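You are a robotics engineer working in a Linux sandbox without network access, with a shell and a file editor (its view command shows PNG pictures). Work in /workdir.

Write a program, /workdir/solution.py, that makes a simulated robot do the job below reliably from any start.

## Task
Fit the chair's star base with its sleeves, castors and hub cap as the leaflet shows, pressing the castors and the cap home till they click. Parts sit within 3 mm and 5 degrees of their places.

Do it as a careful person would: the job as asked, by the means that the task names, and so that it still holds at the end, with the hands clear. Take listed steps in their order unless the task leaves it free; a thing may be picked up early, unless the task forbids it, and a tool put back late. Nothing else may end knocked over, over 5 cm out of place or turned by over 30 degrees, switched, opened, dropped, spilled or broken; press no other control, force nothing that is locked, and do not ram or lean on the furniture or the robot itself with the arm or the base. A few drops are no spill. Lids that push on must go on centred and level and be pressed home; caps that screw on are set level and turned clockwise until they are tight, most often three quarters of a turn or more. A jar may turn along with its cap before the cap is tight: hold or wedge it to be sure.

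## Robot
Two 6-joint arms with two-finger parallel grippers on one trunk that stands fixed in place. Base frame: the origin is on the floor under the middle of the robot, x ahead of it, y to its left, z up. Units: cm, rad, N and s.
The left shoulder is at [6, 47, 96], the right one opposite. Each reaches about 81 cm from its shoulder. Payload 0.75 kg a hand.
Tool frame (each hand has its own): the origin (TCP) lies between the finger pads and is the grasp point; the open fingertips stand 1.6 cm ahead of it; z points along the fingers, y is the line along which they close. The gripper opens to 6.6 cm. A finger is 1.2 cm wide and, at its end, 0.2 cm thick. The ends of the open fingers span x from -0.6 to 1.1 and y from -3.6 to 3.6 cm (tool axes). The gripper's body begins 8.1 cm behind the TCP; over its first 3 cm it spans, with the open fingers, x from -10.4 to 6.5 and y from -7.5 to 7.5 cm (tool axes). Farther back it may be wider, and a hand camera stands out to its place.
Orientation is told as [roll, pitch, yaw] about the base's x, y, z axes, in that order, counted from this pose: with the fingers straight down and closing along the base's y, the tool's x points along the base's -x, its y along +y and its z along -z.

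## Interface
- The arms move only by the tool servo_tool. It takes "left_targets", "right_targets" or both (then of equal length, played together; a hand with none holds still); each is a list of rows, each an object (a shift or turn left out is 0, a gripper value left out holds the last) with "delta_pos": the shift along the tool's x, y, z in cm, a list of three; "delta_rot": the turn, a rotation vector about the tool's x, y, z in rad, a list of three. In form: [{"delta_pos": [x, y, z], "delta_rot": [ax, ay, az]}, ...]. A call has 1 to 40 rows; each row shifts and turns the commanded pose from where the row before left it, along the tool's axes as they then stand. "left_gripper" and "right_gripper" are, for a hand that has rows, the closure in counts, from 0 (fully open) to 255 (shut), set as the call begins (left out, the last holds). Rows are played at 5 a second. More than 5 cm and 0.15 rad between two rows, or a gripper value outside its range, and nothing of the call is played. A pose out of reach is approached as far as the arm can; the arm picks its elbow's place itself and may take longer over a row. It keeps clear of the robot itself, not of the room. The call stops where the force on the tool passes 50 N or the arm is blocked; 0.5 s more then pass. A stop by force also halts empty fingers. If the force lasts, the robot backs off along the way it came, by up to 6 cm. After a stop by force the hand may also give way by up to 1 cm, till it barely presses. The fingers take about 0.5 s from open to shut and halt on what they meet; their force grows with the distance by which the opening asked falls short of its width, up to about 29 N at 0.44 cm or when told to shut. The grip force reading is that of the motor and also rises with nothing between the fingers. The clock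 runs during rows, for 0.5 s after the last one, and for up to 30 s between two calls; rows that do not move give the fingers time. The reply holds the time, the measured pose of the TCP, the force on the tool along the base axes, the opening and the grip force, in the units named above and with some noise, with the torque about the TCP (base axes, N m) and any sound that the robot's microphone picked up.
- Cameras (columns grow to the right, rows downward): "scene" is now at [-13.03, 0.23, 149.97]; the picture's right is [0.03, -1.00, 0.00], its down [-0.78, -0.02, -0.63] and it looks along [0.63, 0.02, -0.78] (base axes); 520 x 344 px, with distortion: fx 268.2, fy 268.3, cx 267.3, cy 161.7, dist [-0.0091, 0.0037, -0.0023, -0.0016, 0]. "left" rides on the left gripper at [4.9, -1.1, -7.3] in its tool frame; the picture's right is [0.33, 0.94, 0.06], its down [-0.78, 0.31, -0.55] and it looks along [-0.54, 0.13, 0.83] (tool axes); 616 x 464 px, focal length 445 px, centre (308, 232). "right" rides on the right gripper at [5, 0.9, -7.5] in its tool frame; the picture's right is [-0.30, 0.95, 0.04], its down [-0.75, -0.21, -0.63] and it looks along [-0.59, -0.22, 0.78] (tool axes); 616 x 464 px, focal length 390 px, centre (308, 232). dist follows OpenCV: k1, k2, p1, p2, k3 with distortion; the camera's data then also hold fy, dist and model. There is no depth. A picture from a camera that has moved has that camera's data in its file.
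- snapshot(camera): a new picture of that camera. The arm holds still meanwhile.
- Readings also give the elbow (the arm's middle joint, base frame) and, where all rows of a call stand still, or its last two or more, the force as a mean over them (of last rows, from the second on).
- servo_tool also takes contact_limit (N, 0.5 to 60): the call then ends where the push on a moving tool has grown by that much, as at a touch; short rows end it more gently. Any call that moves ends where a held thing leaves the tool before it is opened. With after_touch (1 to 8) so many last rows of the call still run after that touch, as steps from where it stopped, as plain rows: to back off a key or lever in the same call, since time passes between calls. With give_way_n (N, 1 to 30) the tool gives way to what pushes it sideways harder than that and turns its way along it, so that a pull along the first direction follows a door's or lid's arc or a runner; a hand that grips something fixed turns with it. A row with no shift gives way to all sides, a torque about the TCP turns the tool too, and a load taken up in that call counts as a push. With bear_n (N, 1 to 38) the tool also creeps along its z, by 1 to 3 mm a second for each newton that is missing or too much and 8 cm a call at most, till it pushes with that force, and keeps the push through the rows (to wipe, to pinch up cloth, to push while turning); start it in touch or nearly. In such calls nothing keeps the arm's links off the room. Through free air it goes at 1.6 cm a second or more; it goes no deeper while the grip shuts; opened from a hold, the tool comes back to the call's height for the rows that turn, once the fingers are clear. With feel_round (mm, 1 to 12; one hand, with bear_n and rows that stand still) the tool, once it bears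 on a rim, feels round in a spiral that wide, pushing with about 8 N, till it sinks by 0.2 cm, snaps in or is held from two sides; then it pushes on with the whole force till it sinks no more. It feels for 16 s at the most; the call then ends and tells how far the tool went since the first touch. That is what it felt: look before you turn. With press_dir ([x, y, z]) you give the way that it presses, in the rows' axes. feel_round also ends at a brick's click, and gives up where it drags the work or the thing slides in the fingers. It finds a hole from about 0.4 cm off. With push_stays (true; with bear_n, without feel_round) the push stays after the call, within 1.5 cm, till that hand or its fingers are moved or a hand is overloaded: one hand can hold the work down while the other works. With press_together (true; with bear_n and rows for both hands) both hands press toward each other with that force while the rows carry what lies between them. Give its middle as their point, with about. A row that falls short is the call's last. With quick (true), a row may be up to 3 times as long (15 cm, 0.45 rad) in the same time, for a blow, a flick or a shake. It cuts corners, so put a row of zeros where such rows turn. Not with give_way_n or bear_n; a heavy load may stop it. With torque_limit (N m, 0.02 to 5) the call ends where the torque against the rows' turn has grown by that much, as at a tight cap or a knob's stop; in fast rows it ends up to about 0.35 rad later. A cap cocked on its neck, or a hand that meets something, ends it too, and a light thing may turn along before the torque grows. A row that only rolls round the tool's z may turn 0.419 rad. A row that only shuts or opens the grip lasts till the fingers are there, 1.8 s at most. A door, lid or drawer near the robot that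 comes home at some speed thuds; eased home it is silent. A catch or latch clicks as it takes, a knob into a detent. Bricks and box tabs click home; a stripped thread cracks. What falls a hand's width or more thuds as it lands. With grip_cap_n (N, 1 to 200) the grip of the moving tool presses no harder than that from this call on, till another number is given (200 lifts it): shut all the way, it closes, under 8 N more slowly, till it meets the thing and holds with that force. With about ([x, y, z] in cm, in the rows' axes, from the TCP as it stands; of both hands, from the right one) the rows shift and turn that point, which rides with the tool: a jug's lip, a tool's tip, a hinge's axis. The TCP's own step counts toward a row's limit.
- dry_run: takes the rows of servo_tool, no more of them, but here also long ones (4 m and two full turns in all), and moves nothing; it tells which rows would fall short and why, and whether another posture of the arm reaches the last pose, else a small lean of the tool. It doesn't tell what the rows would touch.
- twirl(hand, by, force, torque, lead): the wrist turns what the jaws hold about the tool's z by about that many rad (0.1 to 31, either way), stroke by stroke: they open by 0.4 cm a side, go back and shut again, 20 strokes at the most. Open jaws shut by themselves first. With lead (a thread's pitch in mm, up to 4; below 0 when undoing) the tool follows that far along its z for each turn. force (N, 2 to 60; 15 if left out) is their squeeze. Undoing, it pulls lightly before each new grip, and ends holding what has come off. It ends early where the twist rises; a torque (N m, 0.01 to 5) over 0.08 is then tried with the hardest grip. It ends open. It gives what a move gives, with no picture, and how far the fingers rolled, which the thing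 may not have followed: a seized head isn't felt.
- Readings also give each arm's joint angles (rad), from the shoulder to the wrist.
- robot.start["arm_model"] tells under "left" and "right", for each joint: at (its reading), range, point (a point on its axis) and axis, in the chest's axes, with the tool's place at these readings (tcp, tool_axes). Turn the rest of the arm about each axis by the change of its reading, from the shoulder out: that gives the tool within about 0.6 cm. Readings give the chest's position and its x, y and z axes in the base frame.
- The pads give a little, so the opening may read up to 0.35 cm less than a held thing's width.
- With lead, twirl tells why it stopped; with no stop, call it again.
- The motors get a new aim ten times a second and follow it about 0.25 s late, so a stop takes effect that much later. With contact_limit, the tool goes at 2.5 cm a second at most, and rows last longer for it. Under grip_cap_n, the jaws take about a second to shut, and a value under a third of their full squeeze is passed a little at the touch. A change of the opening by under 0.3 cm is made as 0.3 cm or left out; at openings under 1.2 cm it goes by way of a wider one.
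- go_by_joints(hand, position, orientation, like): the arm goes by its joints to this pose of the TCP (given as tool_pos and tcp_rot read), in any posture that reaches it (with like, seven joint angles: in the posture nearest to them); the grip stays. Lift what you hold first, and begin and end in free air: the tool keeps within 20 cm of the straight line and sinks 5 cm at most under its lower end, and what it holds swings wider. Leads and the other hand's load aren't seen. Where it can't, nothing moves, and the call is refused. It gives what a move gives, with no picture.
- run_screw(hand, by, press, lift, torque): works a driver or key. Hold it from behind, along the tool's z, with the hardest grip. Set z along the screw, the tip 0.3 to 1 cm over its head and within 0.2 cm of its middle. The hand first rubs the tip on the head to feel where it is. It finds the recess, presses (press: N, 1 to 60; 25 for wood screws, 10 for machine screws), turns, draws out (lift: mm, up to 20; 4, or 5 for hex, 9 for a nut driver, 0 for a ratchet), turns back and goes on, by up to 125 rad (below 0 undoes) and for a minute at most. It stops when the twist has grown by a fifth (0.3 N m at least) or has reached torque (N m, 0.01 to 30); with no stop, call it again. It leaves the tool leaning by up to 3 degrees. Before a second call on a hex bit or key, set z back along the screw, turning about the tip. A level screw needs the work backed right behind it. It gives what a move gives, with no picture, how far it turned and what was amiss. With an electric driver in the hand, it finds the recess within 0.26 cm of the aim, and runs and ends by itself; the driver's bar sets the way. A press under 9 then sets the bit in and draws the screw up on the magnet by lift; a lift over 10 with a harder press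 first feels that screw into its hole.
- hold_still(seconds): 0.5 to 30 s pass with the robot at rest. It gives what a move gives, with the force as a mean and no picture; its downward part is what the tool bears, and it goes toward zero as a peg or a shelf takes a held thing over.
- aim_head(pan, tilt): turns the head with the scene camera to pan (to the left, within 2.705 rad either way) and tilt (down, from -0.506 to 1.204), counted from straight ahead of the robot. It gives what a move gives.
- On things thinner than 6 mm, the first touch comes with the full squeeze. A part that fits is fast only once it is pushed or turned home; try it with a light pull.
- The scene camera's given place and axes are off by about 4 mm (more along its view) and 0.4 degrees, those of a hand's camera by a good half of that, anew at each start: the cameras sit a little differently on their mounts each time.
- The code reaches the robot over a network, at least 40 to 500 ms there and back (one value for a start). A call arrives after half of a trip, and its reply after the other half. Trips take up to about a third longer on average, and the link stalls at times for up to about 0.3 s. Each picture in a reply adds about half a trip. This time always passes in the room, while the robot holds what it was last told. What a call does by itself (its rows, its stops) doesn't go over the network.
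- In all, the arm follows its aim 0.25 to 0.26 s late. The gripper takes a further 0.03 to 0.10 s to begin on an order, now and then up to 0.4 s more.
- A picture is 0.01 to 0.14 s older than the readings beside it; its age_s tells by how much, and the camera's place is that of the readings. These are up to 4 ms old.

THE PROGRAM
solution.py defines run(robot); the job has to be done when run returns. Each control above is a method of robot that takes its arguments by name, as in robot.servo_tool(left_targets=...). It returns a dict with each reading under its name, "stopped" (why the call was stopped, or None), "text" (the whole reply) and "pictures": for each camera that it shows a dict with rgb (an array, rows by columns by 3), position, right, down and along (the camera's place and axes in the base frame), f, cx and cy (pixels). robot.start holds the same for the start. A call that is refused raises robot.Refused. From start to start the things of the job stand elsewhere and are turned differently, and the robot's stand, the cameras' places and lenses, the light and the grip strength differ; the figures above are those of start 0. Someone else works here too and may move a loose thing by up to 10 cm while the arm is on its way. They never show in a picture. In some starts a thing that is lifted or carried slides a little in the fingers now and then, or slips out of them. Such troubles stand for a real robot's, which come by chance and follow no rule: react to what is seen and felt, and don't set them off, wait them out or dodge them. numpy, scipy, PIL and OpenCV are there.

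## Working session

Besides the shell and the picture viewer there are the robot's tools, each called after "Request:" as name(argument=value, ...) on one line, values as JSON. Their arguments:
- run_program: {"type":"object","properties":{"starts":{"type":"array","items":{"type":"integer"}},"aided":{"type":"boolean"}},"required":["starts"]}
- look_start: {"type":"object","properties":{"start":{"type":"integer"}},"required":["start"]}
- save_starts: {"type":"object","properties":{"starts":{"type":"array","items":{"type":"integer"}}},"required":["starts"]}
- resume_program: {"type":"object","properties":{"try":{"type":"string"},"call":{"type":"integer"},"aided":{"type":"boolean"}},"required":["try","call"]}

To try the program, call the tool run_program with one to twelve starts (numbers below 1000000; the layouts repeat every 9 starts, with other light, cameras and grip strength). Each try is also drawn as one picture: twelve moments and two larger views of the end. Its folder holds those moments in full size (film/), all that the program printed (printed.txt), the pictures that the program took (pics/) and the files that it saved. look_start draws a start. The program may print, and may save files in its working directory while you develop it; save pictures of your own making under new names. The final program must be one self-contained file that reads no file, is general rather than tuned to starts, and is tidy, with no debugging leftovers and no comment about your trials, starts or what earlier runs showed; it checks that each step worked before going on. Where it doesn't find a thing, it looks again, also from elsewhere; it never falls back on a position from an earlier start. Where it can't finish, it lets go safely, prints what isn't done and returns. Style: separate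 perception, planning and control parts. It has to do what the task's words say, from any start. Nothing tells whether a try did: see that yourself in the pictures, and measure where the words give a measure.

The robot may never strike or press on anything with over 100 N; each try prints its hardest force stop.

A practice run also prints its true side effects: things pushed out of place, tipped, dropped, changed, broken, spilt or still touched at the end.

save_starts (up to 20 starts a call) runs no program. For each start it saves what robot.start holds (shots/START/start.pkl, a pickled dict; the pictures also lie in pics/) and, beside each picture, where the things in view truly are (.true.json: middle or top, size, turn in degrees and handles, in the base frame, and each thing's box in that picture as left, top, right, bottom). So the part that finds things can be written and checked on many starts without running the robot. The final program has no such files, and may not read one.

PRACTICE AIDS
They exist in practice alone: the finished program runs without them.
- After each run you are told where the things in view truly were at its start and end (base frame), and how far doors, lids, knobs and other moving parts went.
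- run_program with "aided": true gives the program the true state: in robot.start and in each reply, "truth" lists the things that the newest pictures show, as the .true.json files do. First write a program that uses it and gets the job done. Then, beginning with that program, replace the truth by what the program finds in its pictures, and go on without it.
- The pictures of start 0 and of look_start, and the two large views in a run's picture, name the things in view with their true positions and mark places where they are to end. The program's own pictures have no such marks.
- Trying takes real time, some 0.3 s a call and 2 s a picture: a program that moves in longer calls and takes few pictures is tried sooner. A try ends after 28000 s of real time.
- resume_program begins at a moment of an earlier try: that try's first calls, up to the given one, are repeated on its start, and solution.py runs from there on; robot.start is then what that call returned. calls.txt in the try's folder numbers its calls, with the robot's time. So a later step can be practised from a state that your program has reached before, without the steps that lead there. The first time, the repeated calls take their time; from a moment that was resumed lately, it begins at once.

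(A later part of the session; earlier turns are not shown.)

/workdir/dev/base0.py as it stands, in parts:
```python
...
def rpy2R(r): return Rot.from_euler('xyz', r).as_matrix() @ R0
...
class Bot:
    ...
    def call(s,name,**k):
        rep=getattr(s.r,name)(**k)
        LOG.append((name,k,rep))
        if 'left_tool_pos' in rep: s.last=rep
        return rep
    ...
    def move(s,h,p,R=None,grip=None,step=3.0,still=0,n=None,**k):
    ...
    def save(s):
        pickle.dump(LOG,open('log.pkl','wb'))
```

Request:
run_program(starts=[1], aided=true)

```text
start 1: the program ran to its end; ended at 48 s after 34 calls; force stops 0; side effects: none; picture: runs/005_start1/film.png
truly, at the start (base frame, cm): star base middle [53.3, 0.7, 76.1], turned -89.0 degrees; castor sleeve middle [30.2, 37.1, 76.3], turned -73.0 degrees; castor sleeve middle [38.7, 36.6, 76.3], turned -106.0 degrees; castor sleeve middle [42.5, 36.0, 76.3], turned -102.0 degrees; castor sleeve middle [46.5, 36.5, 76.3], turned -82.0 degrees; castor sleeve middle [53.0, 35.9, 76.3], turned -72.0 degrees; twin castor middle [35.0, -36.2, 78.2], turned 0.0 degrees; twin castor middle [35.1, -45.9, 78.2], turned 0.0 degrees; twin castor middle [45.0, -36.2, 78.2], turned 0.0 degrees; twin castor middle [45.1, -45.8, 78.2], turned 0.0 degrees; twin castor middle [55.1, -36.1, 78.2], turned 0.0 degrees; hub cap middle [38.4, 51.4, 74.6], turned 106.0 degrees
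truly, at the end (base frame, cm): star base middle [53.3, 0.7, 76.1], turned -89.0 degrees; castor sleeve middle [30.2, 37.1, 76.3], turned -73.0 degrees; castor sleeve middle [38.7, 36.6, 76.3], turned -106.0 degrees; castor sleeve middle [42.5, 36.0, 76.3], turned -102.0 degrees; castor sleeve middle [46.5, 36.5, 76.3], turned -82.0 degrees; castor sleeve middle [53.0, 35.9, 76.3], turned -72.0 degrees; twin castor middle [35.0, -36.2, 78.2], turned 0.0 degrees; twin castor middle [35.1, -45.9, 78.2], turned 0.0 degrees; twin castor middle [45.0, -36.2, 78.2], turned 0.0 degrees; twin castor middle [45.1, -45.8, 78.2], turned 0.0 degrees; twin castor middle [55.1, -36.1, 78.2], turned 0.0 degrees; hub cap middle [38.4, 51.4, 74.6], turned 106.0 degrees
, 0.014, 0.0, 1.593, 0.0, 1.548, 0.579]
right_elbow: [11.29, -43.5, 125.89]
left joints allow a turn about the tool's z of: [3.316, -2.618]
chest position: [0.0, -0.0, 96.01]
chest axes: [[1.0, 0.0, 0.0], [0.0, 1.0, 0.0], [0.0, 0.0, 1.0]]
head pan, tilt: [0.059, 0.785]
2 left t 3.7 cmd [ 35  35 100] err [-0.05 -0.16 -0.32] rot [-0.116  0.917  0.116] F [5.5, -2.9, 0.8] gap 6.61 None []
3 left t 4.7 cmd [ 35  35 100] err [-0.05 -0.16 -0.32] rot [-0.116  0.917  0.116] F [4.6, -2.2, 1.1] gap 6.61 None []
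taken dict_keys(['stopped', 'text', 'taken', 'truth', 'pictures'])
5 left t 7.1 cmd [38 36 88] err [ 0.09 -0.24  0.8 ] rot [-0.802 -0.688  0.052] F [0.5, 0.4, 2.7] gap 6.61 None []
7 left t 9.1 cmd [38.7 36.6 82. ] err [ 0.08 -0.33  0.7 ] rot [-0.802 -0.688  0.052] F [0.8, -0.8, 1.8] gap 6.61 None []
9 left t 11.5 cmd [38.4 51.4 84. ] err [-0.18 -0.59 -0.94] rot [-1.089  1.203  0.011] F [1.7, -1.1, -3.1] gap 6.61 None []
11 left t 15.5 cmd [ 50  20 100] err [-0.25  0.14  0.42] rot [-0.63  -0.001  0.115] F [-7.0, 4.3, -3.0] gap 6.61 None []
12 left t 17.1 cmd [ 62   0 102] err [-9.06 15.12 -1.16] rot [-0.703 15.067  0.078] F [-5.3, 3.9, -1.6] gap 6.61 None []
14 left t 19.3 cmd [70  6 98] err [-11.88  13.76  -1.96] rot [-0.543 15.067  0.173] F [-1.2, 0.2, 1.5] gap 6.61 None []
16 left t 21.1 cmd [70 -6 98] err [-11.8   25.71  -1.97] rot [-0.59  14.838  0.102] F [0.0, 0.8, 1.9] gap 6.61 None []
18 left t 23.3 cmd [70 -6 88] err [-14.54  26.08  -4.06] rot [ 0.611 17.246  0.182] F [10.8, -5.1, -0.3] gap 6.61 None []
20 left t 25.6 cmd [70  6 88] err [-14.79  25.67  -3.96] rot [-0.147 17.131  0.205] F [7.6, -2.8, -1.3] gap 6.61 None []
22 left t 28.5 cmd [53  0 86] err [-14.    25.96   1.26] rot [-0.098 15.585 -0.098] F [6.1, -3.3, -1.8] gap 6.61 None []
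24 left t 33.3 cmd [ 35  45 100] err [-10.27  25.71   5.68] rot [-1.647 14.101 -0.302] F [-2.8, -3.0, -1.9] gap 6.61 None []
25 right t 35.2 cmd [ 35 -36  95] err [-0.04  0.05 -0.22] rot [-0.228  0.802 -0.113] F [5.0, 1.3, 0.5] gap 6.61 None []
27 right t 37.2 cmd [ 35 -36  87] err [0.22 0.06 0.54] rot [ 0.4   -0.688 -0.112] F [0.7, 0.3, 1.5] gap 6.61 None []
29 right t 41.2 cmd [ 35 -34  87] err [-0.05 -0.08  0.17] rot [0.286 0.001 0.229] F [-3.2, -2.6, 0.9] gap 6.61 None []
31 right t 43.6 cmd [ 35 -28  84] err [ 0.   -0.11  0.12] rot [ 0.687 -0.334 -0.119] F [-3.6, -4.4, 0.8] gap 6.61 None []
33 right t 47.7 cmd [ 35 -36 100] err [-0.2   0.05 -0.78] rot [-0.572  0.917 -0.11 ] F [0.3, 0.9, -1.7] gap 6.61 None []
```

```bash
cd /workdir; ls -R runs/005_start1; cat runs/005_start1/calls.txt; cut -c1-900 runs/005_start1/printed.txt | head -30; python3 -c "
import pickle
L=pickle.load(open('runs/005_start1/log.pkl','rb'))
print(L[12][2]['text']);print(L[14][2]['text']);print(L[12][2].keys())
"
```

```text
runs/005_start1:
calls.txt
film
film.png
log.pkl
pics
printed.txt
solution.py

runs/005_start1/film:
00_0s.png
01_5s.png
02_12s.png
03_17s.png
04_23s.png
05_29s.png
06_29s.png
07_35s.png
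08_41s.png
09_48s.png
10_48s.png
11_48s.png

runs/005_start1/pics:
000_left.json
000_left.png
000_right.json
000_right.png
000_scene.json
000_scene.png
004_left.json
004_left.png
007_left.json
007_left.png
009_left.json
009_left.png
012_left.json
012_left.png
016_left.json
016_left.png
018_left.json
018_left.png
020_left.json
020_left.png
023_left.json
023_left.png
025_left.json
025_left.png
028_left.json
028_left.png
032_right.json
032_right.png
034_right.json
034_right.png
037_right.json
037_right.png
039_right.json
039_right.png
042_scene.json
042_scene.png
1 2.6 s servo_tool
2 3.7 s servo_tool
3 4.7 s servo_tool
4 5.0 s snapshot
5 7.1 s servo_tool
6 7.5 s snapshot
7 9.1 s servo_tool
8 9.5 s snapshot
9 11.5 s servo_tool
10 11.9 s snapshot
11 15.5 s servo_tool
12 17.1 s servo_tool
13 17.4 s snapshot
14 19.3 s servo_tool
15 19.8 s snapshot
16 21.1 s servo_tool
17 21.5 s snapshot
18 23.3 s servo_tool
19 23.8 s snapshot
20 25.6 s servo_tool
21 26.0 s snapshot
22 28.5 s servo_tool
23 28.9 s snapshot
24 33.3 s servo_tool
25 35.2 s servo_tool
26 35.6 s snapshot
27 37.2 s servo_tool
28 37.6 s snapshot
29 41.2 s servo_tool
30 41.6 s snapshot
31 43.6 s servo_tool
32 44.0 s snapshot
33 47.7 s servo_tool
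34 48.1 s snapshot
['Refused', 'start']
[{'name': 'star base', 'centre': [53.3, 0.7, 76.1], 'size': [50.6, 48.4, 5.2], 'yaw': -89.0, 'tilt': 0, 'foot_top_z': [73.5, 78.7]}, {'name': 'castor sleeve', 'centre': [30.2, 37.1, 76.3], 'size': [2.4, 2.3, 3.1], 'yaw': -73.0, 'tilt': 0, 'foot_top_z': [74.7, 77.8]}, {'name': 'castor sleeve', 'centre': [38.7, 36.6, 76.3], 'size': [2.4, 2.3, 3.1], 'yaw': -106.0, 'tilt': 0, 'foot_top_z': [74.7, 77.8]}, {'name': 'castor sleeve', 'centre': [42.5, 36.0, 76.3], 'size': [2.4, 2.3, 3.1], 'yaw': -102.0, 'tilt': 0, 'foot_top_z': [74.7, 77.8]}, {'name': 'castor sleeve', 'centre': [46.5, 36.5, 76.3], 'size': [2.4, 2.3, 3.1], 'yaw': -82.0, 'tilt': 0, 'foot_top_z': [74.7, 77.8]}, {'name': 'castor sleeve', 'centre': [53.0, 35.9, 76.3], 'size': [2.4, 2.3, 3.1], 'yaw': -72.0, 'tilt': 0, 'foot_top_z': [74.7, 77.8]}, {'name': 'twin castor', 'centre': [35.0, -36.2, 78.2], 'size': [5.2, 4.7, 8.3], 'yaw': 0.0
1 left t 2.6 cmd [ 35  35 100] err [-0.02 -0.26 -0.31] rot [-0.001  1.031  0.115] F [5.2, -0.8, 2.0] gap 6.61 None []
t: 2.6
left_tool_pos: [34.98, 34.74, 99.69]
left_tcp_rot: [0.0, 0.018, 0.002]
left_wrist_force: [5.2, -0.8, 2.0]
left_ft_torque: [0.1, 0.1, 0.03]
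left_finger_gap: 6.61
left_grasp_force: 0.0
left_joint angles: [0.396, -0.112, 0.0, 1.913, 0.007, 1.358, 0.396]
left_elbow: [8.4, 46.0, 126.51]
right_tool_pos: [36.19, -27.23, 104.88]
right_tcp_rot: [-0.007, 0.009, 0.0]
right_wrist_force: [1.5, 1.5, 1.4]
right_ft_torque: [0.0, 0.11, -0.03]
right_finger_gap: 6.61
right_grasp_force: 0.1
right_joint angles: [0.581, 0.014, 0.0, 1.593, 0.0, 1.548, 0.579]
right_elbow: [11.29, -43.5, 125.89]
left joints allow a turn about the tool's z of: [3.316, -2.618]
chest position: [0.0, -0.0, 96.01]
chest axes: [[1.0, 0.0, 0.0], [0.0, 1.0, 0.0], [0.0, 0.0, 1.0]]
head pan, tilt: [0.059, 0.785]
2 left t 3.7 cmd [ 35  35 100] err [-0.05 -0.16 -0.32] rot [-0.116  0.917  0.116] F [5.5, -2.9, 0.8] gap 6.61 None []
3 left t 4.7 cmd [ 35  35 100] err [-0.05 -0.16 -0.32] rot [-0.116  0.917  0.116] F [4.6, -2.2, 1.1] gap 6.61 None []
taken dict_keys(['stopped', 'text', 'taken', 'truth', 'pictures'])
5 left t 7.1 cmd [38 36 88] err [ 0.09 -0.24  0.8 ] rot [-0.802 -0.688  0.052] F [0.5, 0.4, 2.7] gap 6.61 None []
7 left t 9.1 cmd [38.7 36.6 82. ] err [ 0.08 -0.33  0.7 ] rot [-0.802 -0.688  0.052] F [0.8, -0.8, 1.8] gap 6.61 None []
9 left t 11.5 cmd [38.4 51.4 84. ] err [-0.18 -0.59 -0.94] rot [-1.089  1.203  0.011] F [1.7, -1.1, -3.1] gap 6.61 None []
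t: 17.1
left_tool_pos: [52.94, 15.12, 100.84]
left_tcp_rot: [-0.012, -0.087, 0.004]
left_wrist_force: [-5.3, 3.9, -1.6]
left_ft_torque: [-0.11, -0.06, -0.01]
left_finger_gap: 6.61
left_grasp_force: 0.1
left_joint angles: [0.611, 0.904, 0.0, 0.297, -0.042, 1.864, 0.599]
left_elbow: [28.3, 31.4, 109.9]
left hand out of reach, approached as far as the arm can: row 3 (row 3: the arm is stretched; short by 3.0 cm and 0.035 rad)
right_tool_pos: [36.19, -27.23, 104.88]
right_tcp_rot: [-0.007, 0.009, 0.0]
right_wrist_force: [1.6, 0.1, 1.2]
right_ft_torque: [0.0, 0.12, 0.01]
right_finger_gap: 6.61
right_grasp_force: 0.1
right_joint angles: [0.581, 0.014, 0.0, 1.593, 0.0, 1.548, 0.579]
right_elbow: [11.29, -43.5, 125.89]
left joints allow a turn about the tool's z of: [3.665, -2.443]
chest position: [0.0, -0.0, 96.01]
chest axes: [[1.0, 0.0, 0.0], [0.0, 1.0, 0.0], [0.0, 0.0, 1.0]]
head pan, tilt: [0.059, 0.785]
t: 19.3
left_tool_pos: [58.12, 19.76, 96.04]
left_tcp_rot: [-0.009, -0.087, 0.005]
left_wrist_force: [-1.2, 0.2, 1.5]
left_ft_torque: [0.1, 0.12, 0.04]
left_finger_gap: 6.61
left_grasp_force: 0.0
left_joint angles: [0.492, 1.028, 0.0, 0.22, -0.033, 1.813, 0.487]
left_elbow: [31.29, 33.4, 106.39]
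left hand out of reach, approached as far as the arm can: row 4 (row 4: the arm is stretched; short by 1.8 cm and 0.0 rad)
right_tool_pos: [36.19, -27.23, 104.88]
right_tcp_rot: [-0.007, 0.009, 0.0]
right_wrist_force: [0.9, 1.5, 1.2]
right_ft_torque: [-0.04, 0.1, -0.01]
right_finger_gap: 6.61
right_grasp_force: 0.1
right_joint angles: [0.581, 0.014, 0.0, 1.593, 0.0, 1.548, 0.579]
right_elbow: [11.29, -43.5, 125.89]
left joints allow a turn about the tool's z of: [3.491, -2.443]
chest position: [0.0, -0.0, 96.01]
chest axes: [[1.0, 0.0, 0.0], [0.0, 1.0, 0.0], [0.0, 0.0, 1.0]]
head pan, tilt: [0.059, 0.785]
dict_keys(['stopped', 'text', 't', 'left_tool_pos', 'left_tcp_rot', 'left_wrist_force', 'left_ft_torque', 'left_finger_gap', 'left_grasp_force', 'left_joint angles', 'left_elbow', 'left hand out of reach, approached as far as the arm can', 'right_tool_pos', 'right_tcp_rot', 'right_wrist_force', 'right_ft_torque', 'right_finger_gap', 'right_grasp_force', 'right_joint angles', 'right_elbow', "left joints allow a turn about the tool's z of", 'chest position', 'chest axes', 'head pan, tilt', 'truth', 'pictures'])
```

View /workdir/runs/005_start1/film.png

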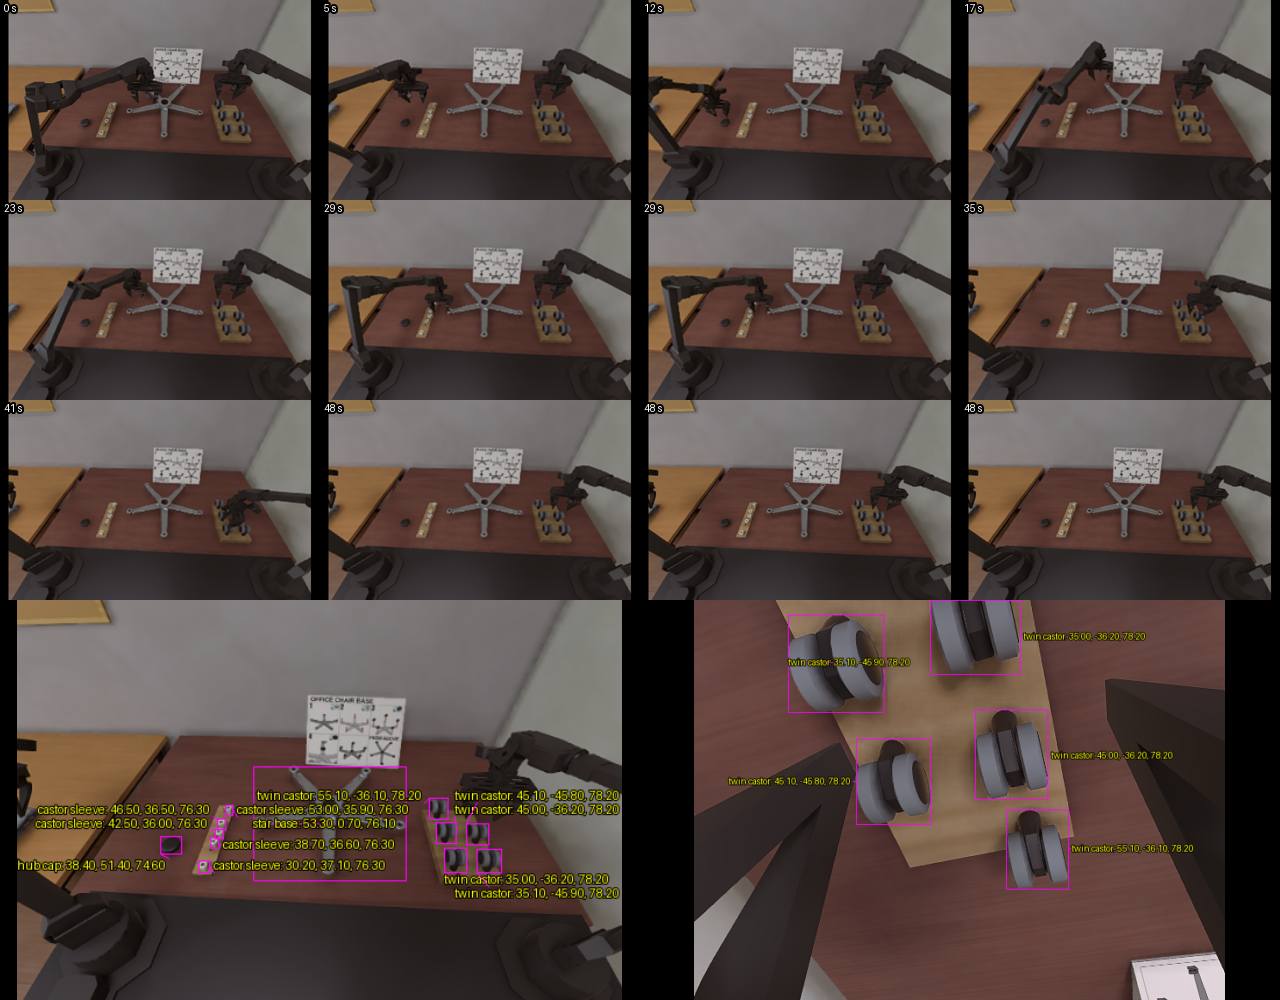

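```bash
cd /workdir && cat > dev/mont.py <<'EOF'
import sys,cv2,numpy as np
def mont(files,out,cols=2,scale=1.0,flip=False):
    ims=[]
    for f in files:
        im=cv2.imread(f) if isinstance(f,str) else f
        if flip: im=im[::-1,::-1].copy()
        im=cv2.resize(im,None,fx=scale,fy=scale,interpolation=cv2.INTER_AREA if scale<1 else cv2.INTER_CUBIC)
        if isinstance(f,str): cv2.putText(im,f.split('/')[-1],(3,14),0,0.5,(0,255,255),1)
        ims.append(im)
    H=max(i.shape[0] for i in ims);W=max(i.shape[1] for i in ims)
    rows=(len(ims)+cols-1)//cols
    M=np.zeros((rows*H,cols*W,3),np.uint8)
    for k,i in enumerate(ims): M[k//cols*H:k//cols*H+i.shape[0],k%cols*W:k%cols*W+i.shape[1]]=i
    cv2.imwrite(out,M)
if __name__=='__main__':
    mont(sys.argv[5:],sys.argv[1],int(sys.argv[2]),float(sys.argv[3]),int(sys.argv[4]))
EOF
P=runs/005_start1/pics; python3 dev/mont.py tmp/a.png 2 1 1 $P/016_left.png $P/018_left.png $P/023_left.png $P/028_left.png;  python3 dev/mont.py tmp/b.png 2 1 1 $P/004_left.png $P/007_left.png $P/009_left.png $P/012_left.png; python3 dev/mont.py tmp/c.png 2 1 1 $P/03*_right.png
```

```text
(no output)
```

View /workdir/tmp/a.png

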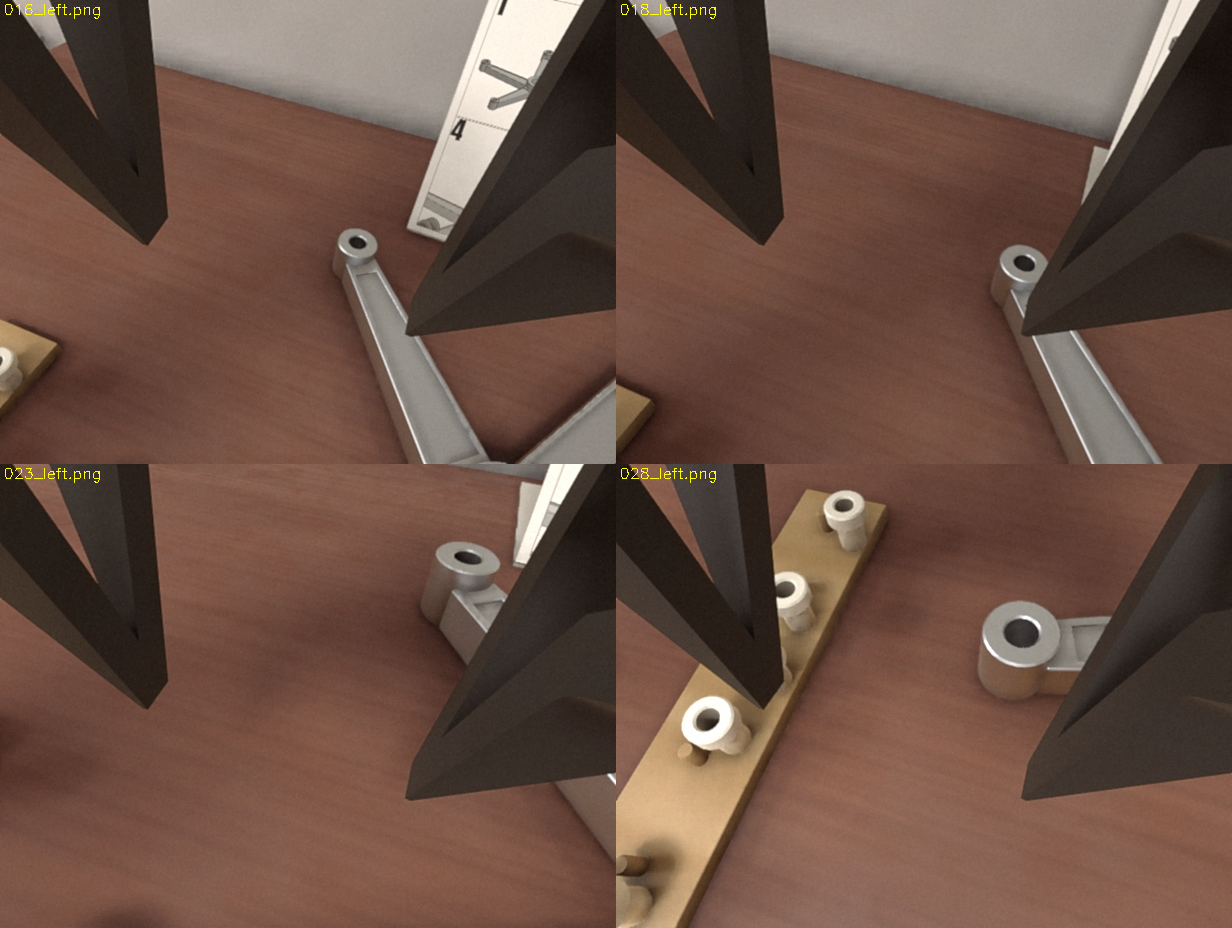

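View /workdir/tmp/b.png

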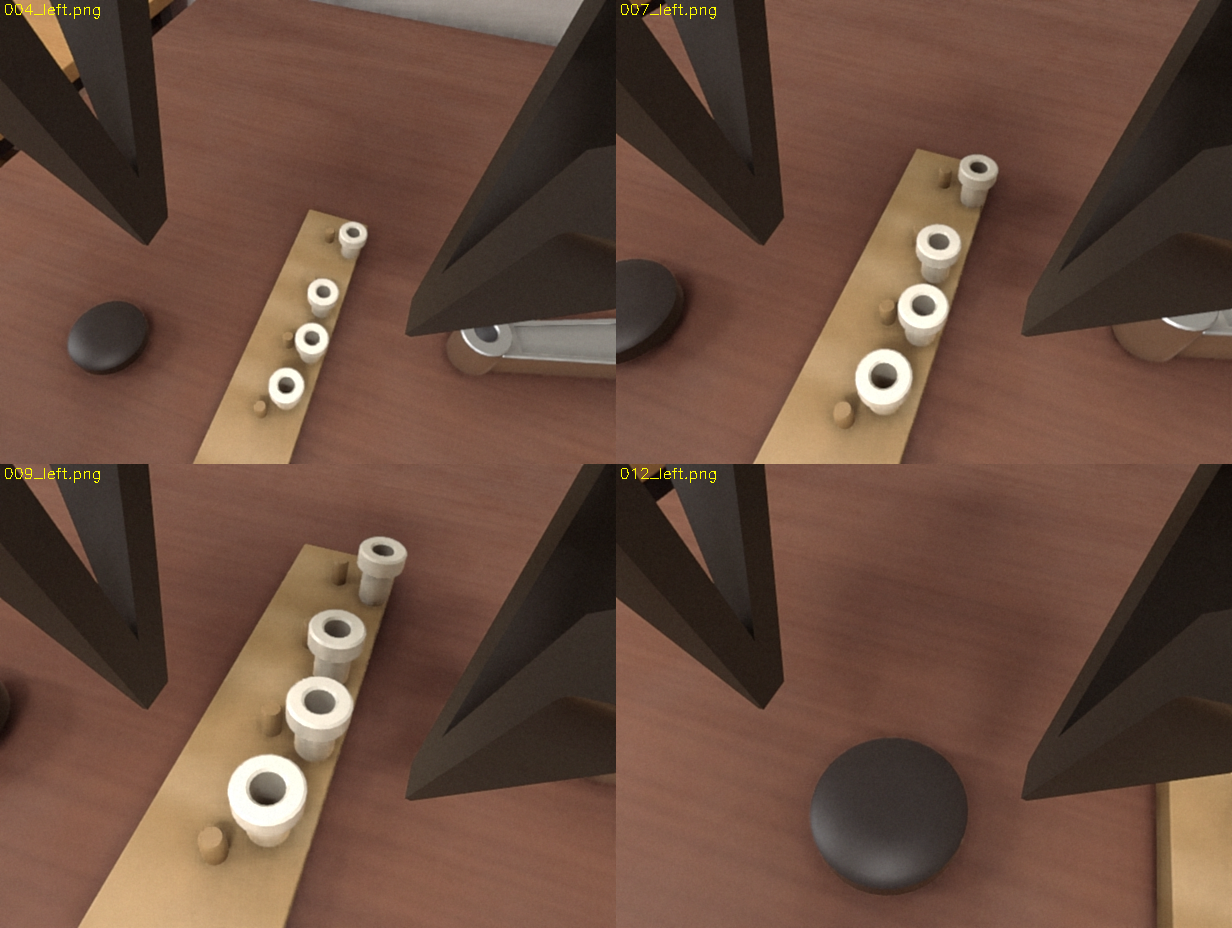

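View /workdir/tmp/c.png

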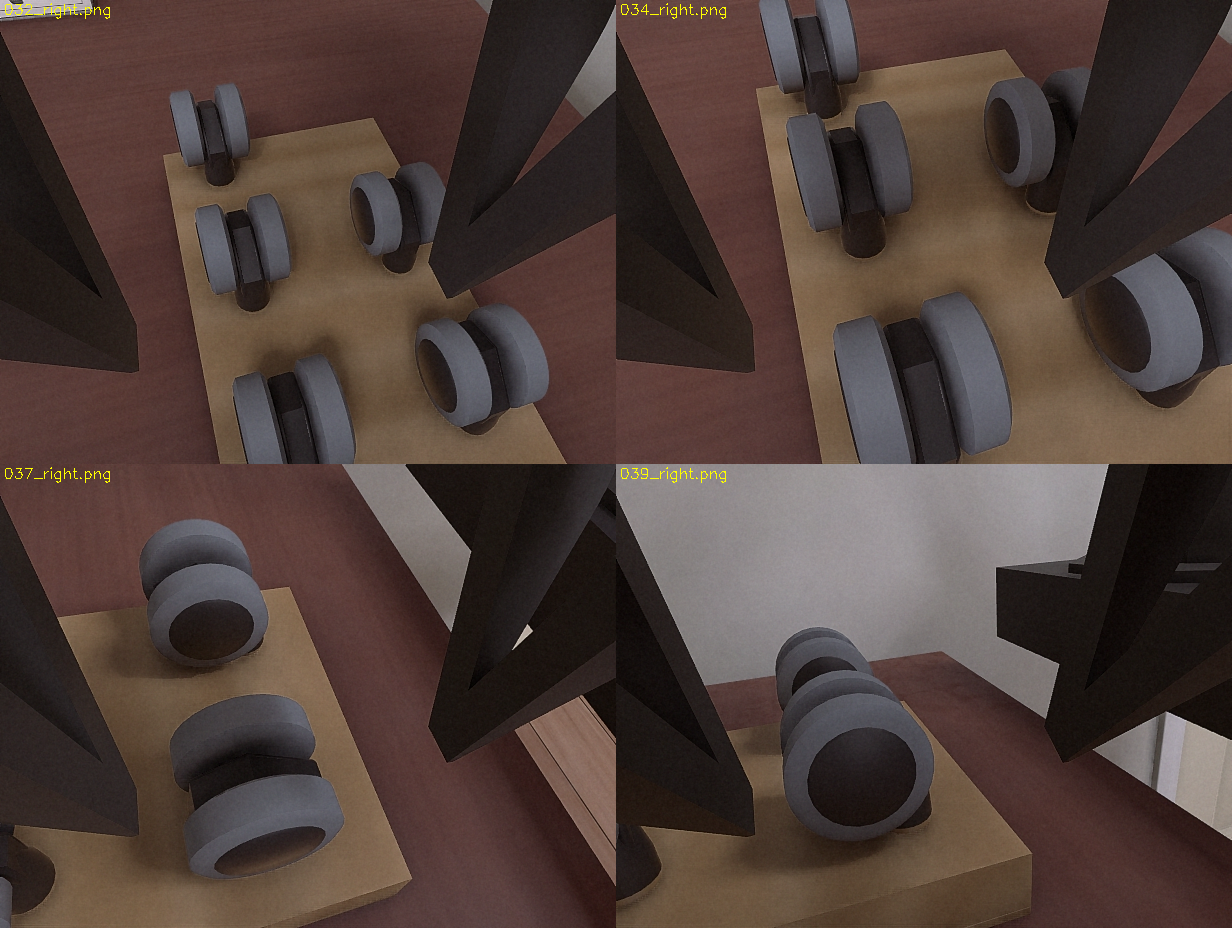

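```bash
cd /workdir/dev && cat > e2.py <<'EOF'
def look(b,h,target,dist,yaw,pitch):
    R=rpy2R([0,pitch,yaw])
    pic=b.r.start['pictures'][h]; p0=np.array(b.r.start[h+'_tool_pos']); Ra=rpy2R(b.r.start[h+'_tcp_rot'])
    c=Ra.T@(pic['position']-p0); a=Ra.T@pic['along']
    p=np.array(target)-R@(c+dist*a)
    w=p-20*R[:,2]; print('reach',np.linalg.norm(w-[6,47 if h=='left' else -47,96]))
    b.move(h,p,R); b.call('snapshot',camera=h)
def run(robot):
    b=Bot(robot)
    try:
        look(b,'left',[87,-4,85],38,-0.35,-0.45)
        look(b,'left',[87,4,90],25,-0.4,-0.6)
        look(b,'left',[85,4,80],25,-0.4,-0.6)
        b.move('left',[40,15,95],rpy2R([0,0,-0.7]))
        look(b,'left',[55.6,0.7,78],17,-0.7,-0.2)
        look(b,'left',[55.6,0.7,76],25,-0.7,-0.5)
        b.move('left',[35,25,95],rpy2R([0,0,-0.7]))
        look(b,'left',[35,0.7,76],22,-1.57,-0.55)
        b.move('left',[35,45,100],rpy2R([0,0,0]))
        look(b,'left',[38.4,51.4,75],20,0.3,-0.45)
        b.move('left',[35,45,100],rpy2R([0,0,0]))
        look(b,'right',[87,-12,90],25,0.4,-0.6)
        look(b,'right',[85,-12,80],22,0.4,-0.6)
    finally:
        b.save()
EOF
cat base0.py e2.py > ../solution.py
```

```text
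(no output)
```

Request:
run_program(starts=[1], aided=true)

```text
start 1: the program ran to its end; ended at 36 s after 22 calls; force stops 0; side effects: none; picture: runs/006_start1/film.png
truly, at the start (base frame, cm): star base middle [53.3, 0.7, 76.1], turned -89.0 degrees; castor sleeve middle [30.2, 37.1, 76.3], turned -73.0 degrees; castor sleeve middle [38.7, 36.6, 76.3], turned -106.0 degrees; castor sleeve middle [42.5, 36.0, 76.3], turned -102.0 degrees; castor sleeve middle [46.5, 36.5, 76.3], turned -82.0 degrees; castor sleeve middle [53.0, 35.9, 76.3], turned -72.0 degrees; twin castor middle [35.0, -36.2, 78.2], turned 0.0 degrees; twin castor middle [35.1, -45.9, 78.2], turned 0.0 degrees; twin castor middle [45.0, -36.2, 78.2], turned 0.0 degrees; twin castor middle [45.1, -45.8, 78.2], turned 0.0 degrees; twin castor middle [55.1, -36.1, 78.2], turned 0.0 degrees; hub cap middle [38.4, 51.4, 74.6], turned 106.0 degrees
truly, at the end (base frame, cm): star base middle [53.3, 0.7, 76.1], turned -89.0 degrees; castor sleeve middle [30.2, 37.1, 76.3], turned -73.0 degrees; castor sleeve middle [38.7, 36.6, 76.3], turned -106.0 degrees; castor sleeve middle [42.5, 36.0, 76.3], turned -102.0 degrees; castor sleeve middle [46.5, 36.5, 76.3], turned -82.0 degrees; castor sleeve middle [53.0, 35.9, 76.3], turned -72.0 degrees; twin castor middle [35.0, -36.2, 78.2], turned 0.0 degrees; twin castor middle [35.1, -45.9, 78.2], turned 0.0 degrees; twin castor middle [45.0, -36.2, 78.2], turned 0.0 degrees; twin castor middle [45.1, -45.8, 78.2], turned 0.0 degrees; twin castor middle [55.1, -36.1, 78.2], turned 0.0 degrees; hub cap middle [38.4, 51.4, 74.6], turned 106.0 degrees; leaflet middle [91.8, -8.4, 85.8], turned -92.0 degrees
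reach 67.18169998897395
1 left t 2.0 cmd [62.036  1.404 98.153] err [-13.206   3.616   2.097] rot [ 1.824 11.929  8.799] F [-2.2, 3.6, 1.0] gap 6.61 None []
reach 67.83822273502959
3 left t 4.5 cmd [72.703  8.128 95.102] err [-15.073   5.542  -2.062] rot [ 3.369 13.802  9.137] F [9.8, -7.4, -0.6] gap 6.61 None []
reach 64.56509372992065
5 left t 6.9 cmd [70.703  8.128 85.102] err [-17.013   5.712  -0.902] rot [ 3.122 13.579  9.171] F [6.3, -3.9, -1.1] gap 6.61 None []
7 left t 10.5 cmd [40 15 95] err [-14.43   0.12   6.19] rot [ 2.844 11.662  9.002] F [4.4, -5.3, 0.5] gap 6.61 None []
reach 58.643690463281004
8 left t 12.8 cmd [50.792  3.824 83.19 ] err [-16.332   2.576   4.94 ] rot [ 2.281 11.805  8.955] F [-3.5, 4.7, 0.3] gap 6.61 None []
reach 44.481368241142086
10 left t 14.8 cmd [43.608  8.493 82.551] err [-16.208   1.377   5.379] rot [ 3.527 12.328  9.372] F [2.4, -5.0, -0.8] gap 6.61 None []
12 left t 17.8 cmd [35 25 95] err [-16.15  -0.74   8.03] rot [ 3.055 11.729  8.826] F [-0.5, -1.3, -2.9] gap 6.61 None []
reach 36.70264207561429
13 left t 20.3 cmd [33.622 12.435 80.743] err [-16.872  -0.335   9.197] rot [ 1.504 10.86   8.796] F [0.7, 0.2, 1.7] gap 6.61 None []
15 left t 24.6 cmd [ 35  45 100] err [-18.3   -1.09   9.25] rot [ 1.232 11.314  8.759] F [-2.5, -0.5, -2.3] gap 6.61 None []
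reach 15.654920024244861
16 left t 26.4 cmd [29.707 47.555 79.983] err [-18.157  -2.495  19.337] rot [-1.972 22.96   1.626] F [2.4, -1.4, 2.8] gap 6.61 None []
18 left t 29.3 cmd [ 35  45 100] err [-11.2   -1.43  15.15] rot [-1.484 21.462  2.356] F [-3.4, -0.4, -3.6] gap 6.61 None []
reach 63.9689834550067
19 right t 32.8 cmd [ 71.64  -14.425  95.204] err [-5.8   -1.835  1.366] rot [-1.01   5.809 -3.433] F [-4.4, -2.2, 0.8] gap 6.61 None []
reach 63.10129477731592
21 right t 35.1 cmd [ 72.43  -13.96   84.204] err [-6.58  -2.22   1.076] rot [-1.304  5.881 -3.469] F [3.8, 1.7, 0.8] gap 6.61 None []
```

```bash
cd /workdir; ls runs/006_start1/pics/*.png; P=runs/006_start1/pics; python3 dev/mont.py tmp/a.png 3 0.8 1 $(ls $P/*.png | grep -v 000_)
```

```text
runs/006_start1/pics/000_left.png
runs/006_start1/pics/000_right.png
runs/006_start1/pics/000_scene.png
runs/006_start1/pics/002_left.png
runs/006_start1/pics/004_left.png
runs/006_start1/pics/007_left.png
runs/006_start1/pics/011_left.png
runs/006_start1/pics/013_left.png
runs/006_start1/pics/017_left.png
runs/006_start1/pics/021_left.png
runs/006_start1/pics/025_right.png
runs/006_start1/pics/027_right.png
```

View /workdir/tmp/a.png

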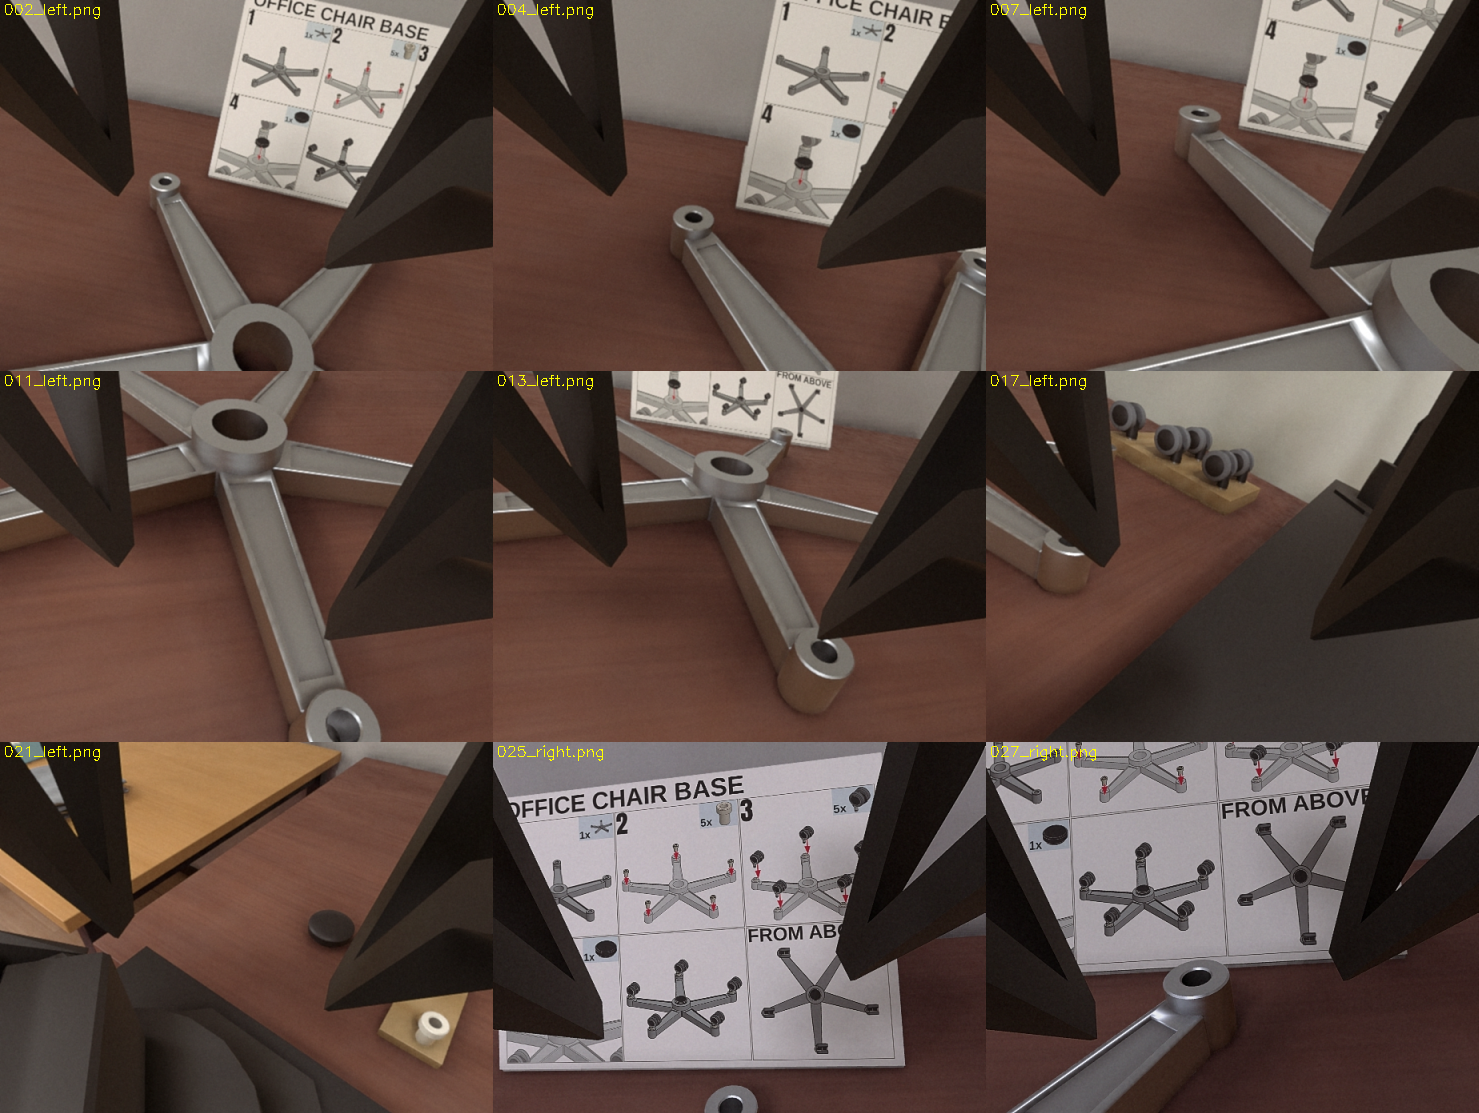

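```bash
cd /workdir && python3 -c "
import cv2,numpy as np
a=cv2.imread('runs/006_start1/pics/027_right.png')[::-1,::-1]
b=cv2.imread('runs/006_start1/pics/025_right.png')[::-1,::-1]
A=cv2.resize(a[60:280,40:480],None,fx=3.4,fy=3.4,interpolation=cv2.INTER_CUBIC)
B=cv2.resize(b[40:240,60:500],None,fx=3.4,fy=3.4,interpolation=cv2.INTER_CUBIC)
cv2.imwrite('tmp/a.png',np.clip(np.vstack([A,B])*1.4,0,255))
"
```

```text
[ WARN:0@0.113] global loadsave.cpp:1063 imwrite_ Unsupported depth image for selected encoder is fallbacked to CV_8U.
```

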